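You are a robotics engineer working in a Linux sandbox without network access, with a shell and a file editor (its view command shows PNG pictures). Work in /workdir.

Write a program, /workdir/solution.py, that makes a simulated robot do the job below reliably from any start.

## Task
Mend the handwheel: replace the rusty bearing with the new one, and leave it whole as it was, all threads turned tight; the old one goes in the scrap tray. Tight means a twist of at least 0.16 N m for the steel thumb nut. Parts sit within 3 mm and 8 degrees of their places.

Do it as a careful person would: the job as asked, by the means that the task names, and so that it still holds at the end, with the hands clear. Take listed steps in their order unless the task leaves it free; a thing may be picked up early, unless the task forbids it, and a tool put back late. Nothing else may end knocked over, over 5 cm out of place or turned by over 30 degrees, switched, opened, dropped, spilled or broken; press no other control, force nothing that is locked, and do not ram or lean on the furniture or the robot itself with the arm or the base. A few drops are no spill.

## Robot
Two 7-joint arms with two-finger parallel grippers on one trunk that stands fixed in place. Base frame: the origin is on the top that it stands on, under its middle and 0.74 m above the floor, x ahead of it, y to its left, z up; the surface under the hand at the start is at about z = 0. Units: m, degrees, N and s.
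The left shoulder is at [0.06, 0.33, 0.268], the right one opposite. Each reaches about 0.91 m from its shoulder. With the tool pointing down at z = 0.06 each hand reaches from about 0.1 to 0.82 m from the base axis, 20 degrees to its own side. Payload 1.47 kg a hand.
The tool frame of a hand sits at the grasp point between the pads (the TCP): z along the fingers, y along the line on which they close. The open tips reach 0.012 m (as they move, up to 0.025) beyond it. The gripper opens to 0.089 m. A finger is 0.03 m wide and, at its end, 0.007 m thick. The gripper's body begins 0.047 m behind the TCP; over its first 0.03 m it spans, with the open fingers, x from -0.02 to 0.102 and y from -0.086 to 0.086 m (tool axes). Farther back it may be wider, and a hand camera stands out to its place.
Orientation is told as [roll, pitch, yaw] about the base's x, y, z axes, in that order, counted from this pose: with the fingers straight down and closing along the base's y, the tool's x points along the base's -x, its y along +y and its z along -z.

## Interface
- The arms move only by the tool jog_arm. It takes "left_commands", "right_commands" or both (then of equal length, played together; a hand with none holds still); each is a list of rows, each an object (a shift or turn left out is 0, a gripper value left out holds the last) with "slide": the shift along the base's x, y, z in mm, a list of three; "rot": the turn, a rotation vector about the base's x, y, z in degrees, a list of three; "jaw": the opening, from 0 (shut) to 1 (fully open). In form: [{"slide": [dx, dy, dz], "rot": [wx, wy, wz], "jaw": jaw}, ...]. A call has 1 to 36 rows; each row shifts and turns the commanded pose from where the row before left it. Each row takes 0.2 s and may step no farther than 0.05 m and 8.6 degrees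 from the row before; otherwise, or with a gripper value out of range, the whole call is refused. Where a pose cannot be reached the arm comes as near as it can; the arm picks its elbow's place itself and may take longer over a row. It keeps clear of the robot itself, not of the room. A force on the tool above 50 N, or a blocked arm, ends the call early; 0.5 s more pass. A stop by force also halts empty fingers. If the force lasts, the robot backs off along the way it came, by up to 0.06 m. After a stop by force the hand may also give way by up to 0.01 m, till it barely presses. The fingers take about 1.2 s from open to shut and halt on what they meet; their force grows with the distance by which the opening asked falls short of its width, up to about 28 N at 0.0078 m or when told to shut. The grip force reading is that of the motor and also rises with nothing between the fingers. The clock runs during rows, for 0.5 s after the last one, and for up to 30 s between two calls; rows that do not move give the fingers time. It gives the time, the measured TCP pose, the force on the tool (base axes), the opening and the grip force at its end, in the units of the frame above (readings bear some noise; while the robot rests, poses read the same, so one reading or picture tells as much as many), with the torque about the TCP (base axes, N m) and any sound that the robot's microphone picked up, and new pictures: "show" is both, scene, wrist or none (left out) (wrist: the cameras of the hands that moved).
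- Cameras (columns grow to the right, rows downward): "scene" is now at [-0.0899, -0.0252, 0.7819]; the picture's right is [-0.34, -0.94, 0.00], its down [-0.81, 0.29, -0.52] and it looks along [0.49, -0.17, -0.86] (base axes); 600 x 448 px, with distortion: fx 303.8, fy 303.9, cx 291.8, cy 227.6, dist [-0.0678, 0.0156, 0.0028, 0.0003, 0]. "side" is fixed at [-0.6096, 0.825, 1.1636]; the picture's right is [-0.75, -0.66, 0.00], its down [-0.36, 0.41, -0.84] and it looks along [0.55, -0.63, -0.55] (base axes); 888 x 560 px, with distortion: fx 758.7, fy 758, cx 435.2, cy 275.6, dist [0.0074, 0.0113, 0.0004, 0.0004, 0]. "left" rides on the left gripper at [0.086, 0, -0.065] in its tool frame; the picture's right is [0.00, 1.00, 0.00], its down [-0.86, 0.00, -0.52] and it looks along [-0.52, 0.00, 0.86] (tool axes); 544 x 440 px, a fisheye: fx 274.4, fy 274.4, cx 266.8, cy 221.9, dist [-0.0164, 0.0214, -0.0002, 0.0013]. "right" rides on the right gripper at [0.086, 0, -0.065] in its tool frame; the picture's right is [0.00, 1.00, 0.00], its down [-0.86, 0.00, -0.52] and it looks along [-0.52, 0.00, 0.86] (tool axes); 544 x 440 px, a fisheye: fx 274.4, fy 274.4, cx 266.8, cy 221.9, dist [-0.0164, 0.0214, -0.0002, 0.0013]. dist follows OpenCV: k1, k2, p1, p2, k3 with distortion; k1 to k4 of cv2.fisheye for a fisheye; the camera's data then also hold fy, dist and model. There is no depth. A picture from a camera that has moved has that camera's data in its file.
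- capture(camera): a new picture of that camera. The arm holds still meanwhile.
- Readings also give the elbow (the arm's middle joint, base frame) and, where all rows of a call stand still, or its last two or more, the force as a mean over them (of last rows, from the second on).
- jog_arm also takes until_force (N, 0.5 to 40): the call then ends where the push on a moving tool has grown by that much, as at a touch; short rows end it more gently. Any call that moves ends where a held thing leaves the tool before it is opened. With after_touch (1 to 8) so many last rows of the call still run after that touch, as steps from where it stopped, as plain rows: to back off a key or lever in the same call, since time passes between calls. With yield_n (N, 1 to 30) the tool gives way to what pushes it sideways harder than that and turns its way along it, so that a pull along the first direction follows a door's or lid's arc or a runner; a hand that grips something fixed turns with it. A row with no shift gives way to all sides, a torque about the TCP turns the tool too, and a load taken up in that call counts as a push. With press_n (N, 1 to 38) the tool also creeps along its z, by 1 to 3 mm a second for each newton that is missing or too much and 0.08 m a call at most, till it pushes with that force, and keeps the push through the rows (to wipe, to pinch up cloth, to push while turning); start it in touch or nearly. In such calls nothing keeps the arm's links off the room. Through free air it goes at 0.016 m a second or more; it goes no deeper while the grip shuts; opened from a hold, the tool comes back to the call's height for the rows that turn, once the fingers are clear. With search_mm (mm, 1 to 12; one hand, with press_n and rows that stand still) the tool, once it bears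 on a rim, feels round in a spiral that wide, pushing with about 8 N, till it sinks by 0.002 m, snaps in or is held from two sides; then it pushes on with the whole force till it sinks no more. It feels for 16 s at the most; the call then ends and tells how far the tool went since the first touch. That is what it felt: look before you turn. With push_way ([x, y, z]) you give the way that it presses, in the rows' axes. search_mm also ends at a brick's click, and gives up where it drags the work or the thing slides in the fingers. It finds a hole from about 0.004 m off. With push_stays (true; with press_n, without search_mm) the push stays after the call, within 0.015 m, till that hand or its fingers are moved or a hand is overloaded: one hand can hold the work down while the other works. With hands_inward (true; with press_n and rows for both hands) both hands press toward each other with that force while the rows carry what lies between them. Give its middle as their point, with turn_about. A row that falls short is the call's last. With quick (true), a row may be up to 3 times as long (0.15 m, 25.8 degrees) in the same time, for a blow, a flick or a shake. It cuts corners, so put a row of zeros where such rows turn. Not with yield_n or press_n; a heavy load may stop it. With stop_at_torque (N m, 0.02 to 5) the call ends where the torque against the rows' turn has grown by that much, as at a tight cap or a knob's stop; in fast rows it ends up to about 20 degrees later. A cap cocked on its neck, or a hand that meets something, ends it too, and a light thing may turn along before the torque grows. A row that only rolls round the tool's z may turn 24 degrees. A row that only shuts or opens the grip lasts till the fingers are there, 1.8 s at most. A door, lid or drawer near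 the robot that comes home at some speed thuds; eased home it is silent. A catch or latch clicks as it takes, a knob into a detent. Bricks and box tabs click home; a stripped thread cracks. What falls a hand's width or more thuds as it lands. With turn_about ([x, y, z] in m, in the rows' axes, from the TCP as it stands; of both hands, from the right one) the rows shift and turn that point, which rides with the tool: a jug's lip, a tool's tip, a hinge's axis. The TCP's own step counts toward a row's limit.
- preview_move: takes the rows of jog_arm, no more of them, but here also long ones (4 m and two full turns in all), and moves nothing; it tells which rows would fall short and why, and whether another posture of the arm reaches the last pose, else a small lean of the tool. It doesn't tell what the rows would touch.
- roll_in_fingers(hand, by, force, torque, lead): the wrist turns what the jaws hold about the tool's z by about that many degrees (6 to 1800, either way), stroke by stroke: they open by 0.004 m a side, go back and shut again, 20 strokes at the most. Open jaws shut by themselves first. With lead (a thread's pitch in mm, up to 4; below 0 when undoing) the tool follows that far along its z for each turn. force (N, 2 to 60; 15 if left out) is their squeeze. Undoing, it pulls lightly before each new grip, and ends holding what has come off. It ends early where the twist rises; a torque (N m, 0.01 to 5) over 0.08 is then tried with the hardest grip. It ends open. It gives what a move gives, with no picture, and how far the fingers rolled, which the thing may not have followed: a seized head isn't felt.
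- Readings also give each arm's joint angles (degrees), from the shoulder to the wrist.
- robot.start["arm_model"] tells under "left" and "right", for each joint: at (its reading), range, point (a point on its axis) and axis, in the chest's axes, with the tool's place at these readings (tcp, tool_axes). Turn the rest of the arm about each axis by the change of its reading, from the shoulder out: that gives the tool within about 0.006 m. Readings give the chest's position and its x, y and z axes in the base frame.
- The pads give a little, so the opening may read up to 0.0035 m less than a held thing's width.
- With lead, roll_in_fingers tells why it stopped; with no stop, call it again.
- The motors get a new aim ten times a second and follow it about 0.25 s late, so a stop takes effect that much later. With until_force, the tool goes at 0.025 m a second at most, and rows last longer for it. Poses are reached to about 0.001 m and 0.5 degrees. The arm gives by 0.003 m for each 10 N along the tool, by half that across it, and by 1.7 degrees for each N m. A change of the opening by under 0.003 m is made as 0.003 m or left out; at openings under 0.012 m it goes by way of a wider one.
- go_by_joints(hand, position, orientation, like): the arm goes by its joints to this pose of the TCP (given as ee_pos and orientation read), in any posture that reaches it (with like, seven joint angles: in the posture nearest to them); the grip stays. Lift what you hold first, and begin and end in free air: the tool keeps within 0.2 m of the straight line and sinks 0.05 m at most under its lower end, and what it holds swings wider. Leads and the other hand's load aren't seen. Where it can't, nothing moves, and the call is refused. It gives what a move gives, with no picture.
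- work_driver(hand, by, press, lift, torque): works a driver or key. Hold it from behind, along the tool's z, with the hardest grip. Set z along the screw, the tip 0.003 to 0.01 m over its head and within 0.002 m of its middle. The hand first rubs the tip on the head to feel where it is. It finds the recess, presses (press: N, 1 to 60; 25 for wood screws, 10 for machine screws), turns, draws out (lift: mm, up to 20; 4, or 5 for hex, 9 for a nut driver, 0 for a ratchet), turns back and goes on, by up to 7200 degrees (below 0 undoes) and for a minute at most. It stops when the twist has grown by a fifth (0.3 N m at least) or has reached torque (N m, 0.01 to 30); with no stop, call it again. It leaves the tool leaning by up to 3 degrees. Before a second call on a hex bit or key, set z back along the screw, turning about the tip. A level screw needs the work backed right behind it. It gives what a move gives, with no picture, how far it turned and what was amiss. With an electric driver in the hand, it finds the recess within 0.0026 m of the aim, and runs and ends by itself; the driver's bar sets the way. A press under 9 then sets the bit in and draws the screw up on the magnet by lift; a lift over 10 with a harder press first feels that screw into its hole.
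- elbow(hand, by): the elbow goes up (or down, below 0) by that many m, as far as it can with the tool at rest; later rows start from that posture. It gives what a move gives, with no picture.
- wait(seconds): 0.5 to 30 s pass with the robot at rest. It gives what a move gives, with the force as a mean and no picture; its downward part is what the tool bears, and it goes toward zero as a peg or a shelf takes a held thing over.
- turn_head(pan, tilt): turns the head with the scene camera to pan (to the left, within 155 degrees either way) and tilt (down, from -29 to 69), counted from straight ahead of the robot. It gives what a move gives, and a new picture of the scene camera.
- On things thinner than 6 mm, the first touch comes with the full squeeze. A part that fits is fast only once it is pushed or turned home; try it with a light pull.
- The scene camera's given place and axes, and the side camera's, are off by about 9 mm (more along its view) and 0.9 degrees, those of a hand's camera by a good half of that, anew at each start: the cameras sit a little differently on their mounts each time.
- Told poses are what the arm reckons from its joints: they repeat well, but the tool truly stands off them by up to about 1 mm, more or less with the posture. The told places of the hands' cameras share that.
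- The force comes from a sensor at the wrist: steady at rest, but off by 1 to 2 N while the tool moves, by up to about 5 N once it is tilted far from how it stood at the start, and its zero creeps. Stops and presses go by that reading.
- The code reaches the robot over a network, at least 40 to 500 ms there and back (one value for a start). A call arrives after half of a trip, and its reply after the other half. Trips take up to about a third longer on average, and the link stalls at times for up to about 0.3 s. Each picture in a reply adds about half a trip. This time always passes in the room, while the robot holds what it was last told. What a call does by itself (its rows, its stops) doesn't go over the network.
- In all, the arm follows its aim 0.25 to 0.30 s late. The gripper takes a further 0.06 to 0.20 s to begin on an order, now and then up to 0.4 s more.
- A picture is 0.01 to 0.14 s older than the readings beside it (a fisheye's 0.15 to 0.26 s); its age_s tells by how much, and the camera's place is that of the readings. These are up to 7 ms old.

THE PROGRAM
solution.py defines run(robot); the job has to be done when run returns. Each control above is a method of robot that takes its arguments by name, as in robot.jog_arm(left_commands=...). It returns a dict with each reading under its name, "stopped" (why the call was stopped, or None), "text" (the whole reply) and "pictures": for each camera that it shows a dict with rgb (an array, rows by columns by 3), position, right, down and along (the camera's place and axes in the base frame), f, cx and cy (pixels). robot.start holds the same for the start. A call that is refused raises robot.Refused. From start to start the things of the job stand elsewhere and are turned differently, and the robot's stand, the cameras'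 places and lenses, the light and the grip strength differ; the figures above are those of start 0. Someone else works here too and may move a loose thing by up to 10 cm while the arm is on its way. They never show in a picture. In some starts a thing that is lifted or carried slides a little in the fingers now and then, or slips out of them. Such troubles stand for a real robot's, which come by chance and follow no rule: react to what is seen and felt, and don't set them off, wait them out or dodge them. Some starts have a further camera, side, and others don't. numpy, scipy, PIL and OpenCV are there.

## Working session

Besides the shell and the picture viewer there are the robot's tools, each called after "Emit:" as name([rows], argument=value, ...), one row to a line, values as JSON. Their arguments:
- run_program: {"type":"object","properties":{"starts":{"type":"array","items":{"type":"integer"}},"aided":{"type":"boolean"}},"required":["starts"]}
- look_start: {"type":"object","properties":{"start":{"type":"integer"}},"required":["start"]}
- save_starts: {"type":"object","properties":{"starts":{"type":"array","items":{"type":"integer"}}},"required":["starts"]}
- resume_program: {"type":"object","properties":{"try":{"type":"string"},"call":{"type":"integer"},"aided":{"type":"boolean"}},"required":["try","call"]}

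Start 0 reads:
t: 0.0
left_ee_pos: [0.3151, -0.057, 0.4037]
left_orientation: [0.0, 0.0, -0.1]
left_force: [0.0, 0.0, 0.0]
left_moment: [0.0, 0.0, 0.0]
left_finger_gap: 0.0888
left_gripper_force: 0.2
left_joint angles: [45.5, -1.0, 10.9, 89.0, 0.2, 91.9, -123.6]
left_elbow: [0.086, 0.2898, 0.5619]
right_ee_pos: [0.3921, -0.4153, 0.4127]
right_orientation: [0.0, 0.0, 0.0]
right_force: [0.0, 0.0, 0.0]
right_moment: [0.0, 0.0, 0.0]
right_finger_gap: 0.0888
right_gripper_force: 0.0
right_joint angles: [-63.3, -30.5, 33.0, 108.8, 16.1, 97.1, 148.0]
right_elbow: [0.0358, -0.2181, 0.5429]
chest position: [0.0001, -0.0001, 0.2681]
chest axes: [[1.0, 0.0, 0.0], [0.0, 1.0, 0.0], [0.0, 0.0, 1.0]]
head pan, tilt: [-19.7, 58.9]
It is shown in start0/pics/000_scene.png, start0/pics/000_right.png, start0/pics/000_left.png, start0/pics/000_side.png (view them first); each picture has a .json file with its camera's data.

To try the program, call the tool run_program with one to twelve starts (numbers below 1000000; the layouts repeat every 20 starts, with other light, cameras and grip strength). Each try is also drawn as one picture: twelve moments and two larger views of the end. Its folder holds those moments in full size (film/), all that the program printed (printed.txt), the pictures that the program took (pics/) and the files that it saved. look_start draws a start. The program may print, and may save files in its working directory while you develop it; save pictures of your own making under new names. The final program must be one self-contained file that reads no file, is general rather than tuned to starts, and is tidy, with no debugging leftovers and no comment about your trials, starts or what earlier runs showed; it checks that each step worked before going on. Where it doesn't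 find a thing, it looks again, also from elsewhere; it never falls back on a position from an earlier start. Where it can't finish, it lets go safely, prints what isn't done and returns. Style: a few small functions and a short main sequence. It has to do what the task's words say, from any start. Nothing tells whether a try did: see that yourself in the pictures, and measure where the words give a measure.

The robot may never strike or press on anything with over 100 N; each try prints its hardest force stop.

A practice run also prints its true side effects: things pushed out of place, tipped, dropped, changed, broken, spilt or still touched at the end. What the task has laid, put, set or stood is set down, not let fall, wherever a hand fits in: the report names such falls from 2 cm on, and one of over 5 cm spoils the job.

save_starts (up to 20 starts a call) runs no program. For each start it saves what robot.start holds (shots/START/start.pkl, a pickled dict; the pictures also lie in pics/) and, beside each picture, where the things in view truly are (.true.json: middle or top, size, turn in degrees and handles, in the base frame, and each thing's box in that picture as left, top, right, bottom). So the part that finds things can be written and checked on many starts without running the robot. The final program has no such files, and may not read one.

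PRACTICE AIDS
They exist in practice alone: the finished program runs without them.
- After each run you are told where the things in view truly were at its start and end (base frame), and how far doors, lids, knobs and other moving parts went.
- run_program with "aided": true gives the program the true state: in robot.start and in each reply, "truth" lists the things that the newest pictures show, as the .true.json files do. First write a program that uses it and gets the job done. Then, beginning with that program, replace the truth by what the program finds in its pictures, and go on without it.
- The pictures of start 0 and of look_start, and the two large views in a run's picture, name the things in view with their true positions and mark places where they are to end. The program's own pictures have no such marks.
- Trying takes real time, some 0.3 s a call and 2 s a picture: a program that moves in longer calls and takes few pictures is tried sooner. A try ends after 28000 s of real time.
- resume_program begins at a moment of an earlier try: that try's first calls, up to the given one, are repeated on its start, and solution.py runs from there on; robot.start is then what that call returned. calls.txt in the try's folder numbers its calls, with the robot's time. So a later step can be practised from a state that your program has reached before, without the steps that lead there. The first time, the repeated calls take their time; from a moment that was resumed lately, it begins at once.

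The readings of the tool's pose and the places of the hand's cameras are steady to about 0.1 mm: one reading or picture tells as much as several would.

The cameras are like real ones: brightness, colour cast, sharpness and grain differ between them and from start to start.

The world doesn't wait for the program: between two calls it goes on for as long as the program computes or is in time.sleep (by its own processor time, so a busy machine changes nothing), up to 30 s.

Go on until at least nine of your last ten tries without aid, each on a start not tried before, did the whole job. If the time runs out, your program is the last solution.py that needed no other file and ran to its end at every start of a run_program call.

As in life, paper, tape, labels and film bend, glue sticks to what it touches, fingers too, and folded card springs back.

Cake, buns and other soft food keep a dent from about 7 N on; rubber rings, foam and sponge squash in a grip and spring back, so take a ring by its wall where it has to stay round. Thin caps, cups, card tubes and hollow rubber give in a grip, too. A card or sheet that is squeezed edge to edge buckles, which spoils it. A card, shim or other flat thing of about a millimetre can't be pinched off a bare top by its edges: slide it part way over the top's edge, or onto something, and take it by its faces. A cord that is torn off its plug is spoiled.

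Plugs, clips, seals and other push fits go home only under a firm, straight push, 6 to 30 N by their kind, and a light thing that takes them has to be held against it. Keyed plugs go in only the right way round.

```bash
cd /workdir; ls -laR . | head -50; cat start0/pics/*.json; nproc; python3 -V
```

```text
.:
total 16
drwxr-xr-x  4 agent agent 4096 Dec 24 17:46 .
drwxr-xr-x 22 root  root  4096 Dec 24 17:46 ..
drwxr-xr-x  2 agent agent 4096 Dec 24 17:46 pics
drwxr-xr-x  3 agent agent 4096 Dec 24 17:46 start0

./pics:
total 8
drwxr-xr-x 2 agent agent 4096 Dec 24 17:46 .
drwxr-xr-x 4 agent agent 4096 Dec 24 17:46 ..

./start0:
total 12
drwxr-xr-x 3 agent agent 4096 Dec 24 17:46 .
drwxr-xr-x 4 agent agent 4096 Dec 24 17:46 ..
drwxr-xr-x 2 agent agent 4096 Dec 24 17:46 pics

./start0/pics:
total 1820
drwxr-xr-x 2 agent agent   4096 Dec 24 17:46 .
drwxr-xr-x 3 agent agent   4096 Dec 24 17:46 ..
-rw-r--r-- 1 agent agent    271 Jan  1  1970 000_left.json
-rw-r--r-- 1 agent agent 345188 Jan  1  1970 000_left.png
-rw-r--r-- 1 agent agent    272 Jan  1  1970 000_right.json
-rw-r--r-- 1 agent agent 341248 Jan  1  1970 000_right.png
-rw-r--r-- 1 agent agent    278 Jan  1  1970 000_scene.json
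-rw-r--r-- 1 agent agent 393028 Jan  1  1970 000_scene.png
-rw-r--r-- 1 agent agent    276 Jan  1  1970 000_side.json
-rw-r--r-- 1 agent agent 752036 Jan  1  1970 000_side.png
{"position": [0.2286, -0.0569, 0.4678], "right": [0.0011, 1.0, 0.0011], "down": [0.856, -0.0015, 0.5169], "along": [0.5169, 0.0005, -0.856], "f": 274.4, "cx": 266.8, "cy": 221.9, "fy": 274.4, "dist": [-0.0164, 0.0214, -0.0002, 0.0013], "model": "fisheye", "age_s": 0.164}{"position": [0.3054, -0.4158, 0.4772], "right": [-0.001, 1.0, 0.0004], "down": [0.8562, 0.0005, 0.5168], "along": [0.5168, 0.0009, -0.8562], "f": 274.4, "cx": 266.8, "cy": 221.9, "fy": 274.4, "dist": [-0.0164, 0.0214, -0.0002, 0.0013], "model": "fisheye", "age_s": 0.198}{"position": [-0.0899, -0.0252, 0.7819], "right": [-0.3377, -0.9412, 0.0], "down": [-0.8056, 0.2891, -0.5172], "along": [0.4868, -0.1747, -0.8559], "f": 303.8, "cx": 291.8, "cy": 227.6, "fy": 303.9, "dist": [-0.0678, 0.0156, 0.0028, 0.0003, 0], "model": "radial", "age_s": 0.03}{"position": [-0.6096, 0.825, 1.1636], "right": [-0.7546, -0.6562, 0.0], "down": [-0.3583, 0.4121, -0.8377], "along": [0.5497, -0.6321, -0.5461], "f": 758.7, "cx": 435.2, "cy": 275.6, "fy": 758.0, "dist": [0.0074, 0.0113, 0.0004, 0.0004, 0], "model": "radial", "age_s": 0.022}2
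Python 3.13.15
```

View /workdir/start0/pics/000_scene.png

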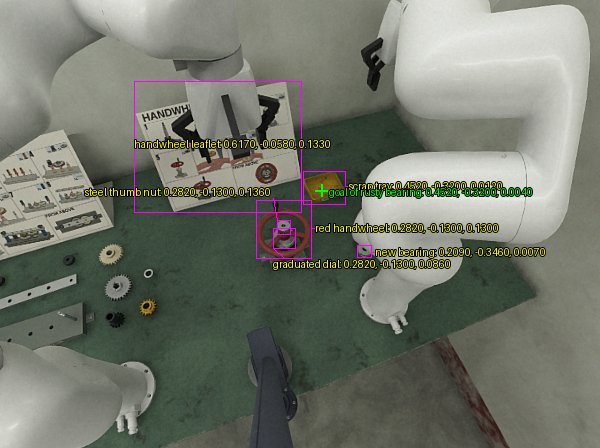

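View /workdir/start0/pics/000_right.png

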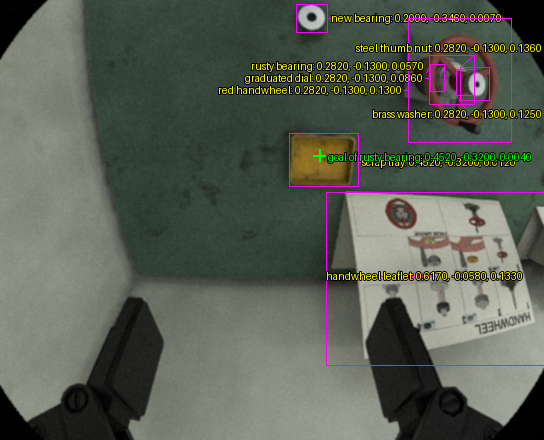

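View /workdir/start0/pics/000_left.png

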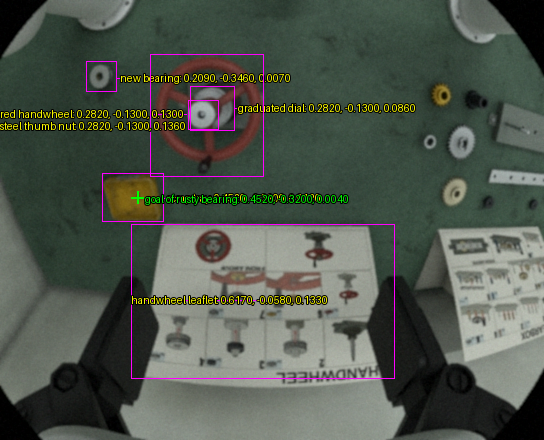

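View /workdir/start0/pics/000_side.png

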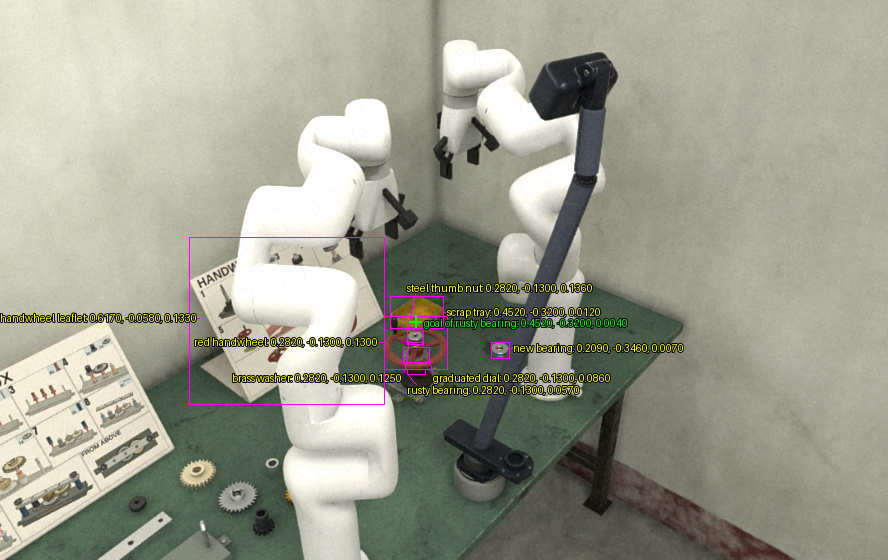

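Emit:
save_starts(starts=[0,1,2,3,4,5,6,7,8,9,10,11,12,13,14,15,16,17,18,19])

```text
shots/0: start.pkl, pics/000_scene.true.json, pics/000_right.true.json, pics/000_left.true.json, pics/000_side.true.json
shots/1: start.pkl, pics/000_scene.true.json, pics/000_right.true.json, pics/000_left.true.json, pics/000_side.true.json
shots/2: start.pkl, pics/000_scene.true.json, pics/000_right.true.json, pics/000_left.true.json, pics/000_side.true.json
shots/3: start.pkl, pics/000_scene.true.json, pics/000_right.true.json, pics/000_left.true.json, pics/000_side.true.json
shots/4: start.pkl, pics/000_scene.true.json, pics/000_right.true.json, pics/000_left.true.json, pics/000_side.true.json
shots/5: start.pkl, pics/000_scene.true.json, pics/000_right.true.json, pics/000_left.true.json, pics/000_side.true.json
shots/6: start.pkl, pics/000_scene.true.json, pics/000_right.true.json, pics/000_left.true.json, pics/000_side.true.json
shots/7: start.pkl, pics/000_scene.true.json, pics/000_right.true.json, pics/000_left.true.json, pics/000_side.true.json
shots/8: start.pkl, pics/000_scene.true.json, pics/000_right.true.json, pics/000_left.true.json, pics/000_side.true.json
shots/9: start.pkl, pics/000_scene.true.json, pics/000_right.true.json, pics/000_left.true.json, pics/000_side.true.json
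shots/10: start.pkl, pics/000_scene.true.json, pics/000_right.true.json, pics/000_left.true.json, pics/000_side.true.json
shots/11: start.pkl, pics/000_scene.true.json, pics/000_right.true.json, pics/000_left.true.json, pics/000_side.true.json
shots/12: start.pkl, pics/000_scene.true.json, pics/000_right.true.json, pics/000_left.true.json, pics/000_side.true.json
shots/13: start.pkl, pics/000_scene.true.json, pics/000_right.true.json, pics/000_left.true.json, pics/000_side.true.json
shots/14: start.pkl, pics/000_scene.true.json, pics/000_right.true.json, pics/000_left.true.json, pics/000_side.true.json
shots/15: start.pkl, pics/000_scene.true.json, pics/000_right.true.json, pics/000_left.true.json, pics/000_side.true.json
shots/16: start.pkl, pics/000_scene.true.json, pics/000_right.true.json, pics/000_left.true.json, pics/000_side.true.json
shots/17: start.pkl, pics/000_scene.true.json, pics/000_right.true.json, pics/000_left.true.json, pics/000_side.true.json
shots/18: start.pkl, pics/000_scene.true.json, pics/000_right.true.json, pics/000_left.true.json, pics/000_side.true.json
shots/19: start.pkl, pics/000_scene.true.json, pics/000_right.true.json, pics/000_left.true.json, pics/000_side.true.json
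```

```bash
cd /workdir; ls shots/0 shots/0/pics; cat shots/0/pics/000_right.true.json; echo; python3 -c "
import pickle,pprint
s=pickle.load(open('shots/0/start.pkl','rb'))
for k,v in s.items():
    if k=='pictures':
        for c,p in v.items(): print(c,{a:(b if a!='rgb' else b.shape) for a,b in p.items()})
    else: print(k,':',v)
"; pip list 2>/dev/null
```

```text
shots/0:
pics
start.pkl

shots/0/pics:
000_left.json
000_left.png
000_left.true.json
000_right.json
000_right.png
000_right.true.json
000_scene.json
000_scene.png
000_scene.true.json
000_side.json
000_side.png
000_side.true.json
{"time_s": 0.0, "things": [{"name": "new bearing", "centre": [0.209, -0.346, 0.007], "size": [0.042, 0.042, 0.014], "yaw": 44.0, "tilt": 0, "foot_top_z": [0.0, 0.014], "box": [296, 4, 327, 32]}, {"name": "graduated dial", "centre": [0.282, -0.13, 0.086], "size": [0.058, 0.058, 0.02], "yaw": -90.0, "tilt": 0, "foot_top_z": [0.076, 0.096], "box": [429, 55, 474, 104]}, {"name": "red handwheel", "centre": [0.282, -0.13, 0.13], "size": [0.147, 0.147, 0.068], "yaw": -90.0, "tilt": 0, "foot_top_z": [0.096, 0.164], "box": [408, 18, 511, 142]}, {"name": "brass washer", "centre": [0.282, -0.13, 0.125], "size": [0.03, 0.03, 0.005], "yaw": -90.0, "tilt": 0, "foot_top_z": [0.122, 0.127], "box": [456, 69, 474, 95]}, {"name": "steel thumb nut", "centre": [0.282, -0.13, 0.136], "size": [0.032, 0.032, 0.017], "yaw": -90.0, "tilt": 0, "foot_top_z": [0.128, 0.145], "box": [460, 67, 489, 100]}, {"name": "rusty bearing", "centre": [0.282, -0.13, 0.057], "size": [0.042, 0.042, 0.014], "yaw": -90.0, "tilt": 0, "foot_top_z": [0.05, 0.064], "box": [430, 64, 444, 91]}, {"name": "scrap tray", "top": [0.452, -0.32, 0.004], "size": [0.1, 0.08], "yaw": 90.0}, {"name": "scrap tray", "centre": [0.452, -0.32, 0.012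], "size": [0.11, 0.09, 0.024], "yaw": -90.0, "tilt": 0, "foot_top_z": [0.0, 0.024], "box": [289, 133, 358, 186]}, {"name": "handwheel leaflet", "centre": [0.617, -0.058, 0.133], "size": [0.42, 0.193, 0.265], "yaw": -91.0, "tilt": 0, "foot_top_z": [0.0, 0.265], "box": [326, 192, 544, 365]}]}
stopped : None
text : t: 0.0
left_ee_pos: [0.3151, -0.057, 0.4037]
left_orientation: [0.0, 0.0, -0.1]
left_force: [0.0, 0.0, 0.0]
left_moment: [0.0, 0.0, 0.0]
left_finger_gap: 0.0888
left_gripper_force: 0.2
left_joint angles: [45.5, -1.0, 10.9, 89.0, 0.2, 91.9, -123.6]
left_elbow: [0.086, 0.2898, 0.5619]
right_ee_pos: [0.3921, -0.4153, 0.4127]
right_orientation: [0.0, 0.0, 0.0]
right_force: [0.0, 0.0, 0.0]
right_moment: [0.0, 0.0, 0.0]
right_finger_gap: 0.0888
right_gripper_force: 0.0
right_joint angles: [-63.3, -30.5, 33.0, 108.8, 16.1, 97.1, 148.0]
right_elbow: [0.0358, -0.2181, 0.5429]
chest position: [0.0001, -0.0001, 0.2681]
chest axes: [[1.0, 0.0, 0.0], [0.0, 1.0, 0.0], [0.0, 0.0, 1.0]]
head pan, tilt: [-19.7, 58.9]
t : 0.0
left_ee_pos : [0.3151, -0.057, 0.4037]
left_orientation : [0.0, 0.0, -0.1]
left_force : [0.0, 0.0, 0.0]
left_moment : [0.0, 0.0, 0.0]
left_finger_gap : 0.0888
left_gripper_force : 0.2
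left_joint angles : [45.5, -1.0, 10.9, 89.0, 0.2, 91.9, -123.6]
left_elbow : [0.086, 0.2898, 0.5619]
right_ee_pos : [0.3921, -0.4153, 0.4127]
right_orientation : [0.0, 0.0, 0.0]
right_force : [0.0, 0.0, 0.0]
right_moment : [0.0, 0.0, 0.0]
right_finger_gap : 0.0888
right_gripper_force : 0.0
right_joint angles : [-63.3, -30.5, 33.0, 108.8, 16.1, 97.1, 148.0]
right_elbow : [0.0358, -0.2181, 0.5429]
chest position : [0.0001, -0.0001, 0.2681]
chest axes : [[1.0, 0.0, 0.0], [0.0, 1.0, 0.0], [0.0, 0.0, 1.0]]
head pan, tilt : [-19.7, 58.9]
scene {'position': array([-0.0899, -0.0252,  0.7819]), 'right': array([-0.3377, -0.9412,  0.    ]), 'down': array([-0.8056,  0.2891, -0.5172]), 'along': array([ 0.4868, -0.1747, -0.8559]), 'f': 303.8, 'cx': 291.8, 'cy': 227.6, 'fy': 303.9, 'dist': array([-0.0678,  0.0156,  0.0028,  0.0003,  0.    ]), 'model': 'radial', 'age_s': 0.03, 'rgb': (448, 600, 3)}
right {'position': array([ 0.3054, -0.4158,  0.4772]), 'right': array([-1.e-03,  1.e+00,  4.e-04]), 'down': array([8.562e-01, 5.000e-04, 5.168e-01]), 'along': array([ 0.5168,  0.0009, -0.8562]), 'f': 274.4, 'cx': 266.8, 'cy': 221.9, 'fy': 274.4, 'dist': array([-0.0164,  0.0214, -0.0002,  0.0013]), 'model': 'fisheye', 'age_s': 0.198, 'rgb': (440, 544, 3)}
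left {'position': array([ 0.2286, -0.0569,  0.4678]), 'right': array([0.0011, 1.    , 0.0011]), 'down': array([ 0.856 , -0.0015,  0.5169]), 'along': array([ 5.169e-01,  5.000e-04, -8.560e-01]), 'f': 274.4, 'cx': 266.8, 'cy': 221.9, 'fy': 274.4, 'dist': array([-0.0164,  0.0214, -0.0002,  0.0013]), 'model': 'fisheye', 'age_s': 0.164, 'rgb': (440, 544, 3)}
side {'position': array([-0.6096,  0.825 ,  1.1636]), 'right': array([-0.7546, -0.6562,  0.    ]), 'down': array([-0.3583,  0.4121, -0.8377]), 'along': array([ 0.5497, -0.6321, -0.5461]), 'f': 758.7, 'cx': 435.2, 'cy': 275.6, 'fy': 758.0, 'dist': array([0.0074, 0.0113, 0.0004, 0.0004, 0.    ]), 'model': 'radial', 'age_s': 0.022, 'rgb': (560, 888, 3)}
arm_model : {'left': {'at': [45.55, -0.95, 10.91, 89.05, 0.17, 91.89, -123.61], 'range': [[-175.0, 175.0], [-116.0, 118.0], [-175.0, 175.0], [-3.0, 181.0], [-175.0, 175.0], [-95.0, 178.0], [-175.0, 175.0]], 'point': [[0.06, 0.33, 0.0], [0.06, 0.33, 0.0], [0.0566, 0.3335, 0.293], [0.0856, 0.2897, 0.2939], [0.2731, 0.0064, 0.3826], [0.2731, 0.0064, 0.3826], [0.3151, -0.0569, 0.2856]], 'axis': [[0.0, 0.0, -1.0], [0.7138, 0.7003, 0.0], [0.0116, -0.0119, -0.9999], [0.8335, 0.5526, 0.0031], [-0.5522, 0.8331, -0.0329], [0.8335, 0.5525, 0.0002], [-0.0002, -0.0001, 1.0]], 'slides': [False, False, False, False, False, False, False], 'tcp': [0.3151, -0.0569, 0.1358], 'tool_axes': [[-1.0, 0.0012, -0.0002], [0.0012, 1.0, 0.0001], [0.0002, 0.0001, -1.0]]}, 'right': {'at': [-63.26, -30.49, 33.0, 108.83, 16.13, 97.13, 147.99], 'range': [[-175.0, 175.0], [-116.0, 118.0], [-175.0, 175.0], [-3.0, 181.0], [-175.0, 175.0], [-95.0, 178.0], [-175.0, 175.0]], 'point': [[0.06, -0.33, 0.0], [0.06, -0.33, 0.0], [-0.0069, -0.1972, 0.2525], [0.0357, -0.2183, 0.2749], [0.3276, -0.3749, 0.3914], [0.3276, -0.3749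, 0.3914], [0.3921, -0.4152, 0.2944]], 'axis': [[0.0, 0.0, 1.0], [0.8931, 0.4499, 0.0], [-0.2283, 0.4531, 0.8617], [0.5378, 0.7965, -0.2763], [0.8418, -0.5252, 0.1245], [0.5294, 0.8484, -0.0006], [0.0001, -0.0008, -1.0]], 'slides': [False, False, False, False, False, False, False], 'tcp': [0.3921, -0.4153, 0.1446], 'tool_axes': [[-1.0, -0.0009, -0.0001], [-0.0009, 1.0, -0.0008], [0.0001, -0.0008, -1.0]]}}
```

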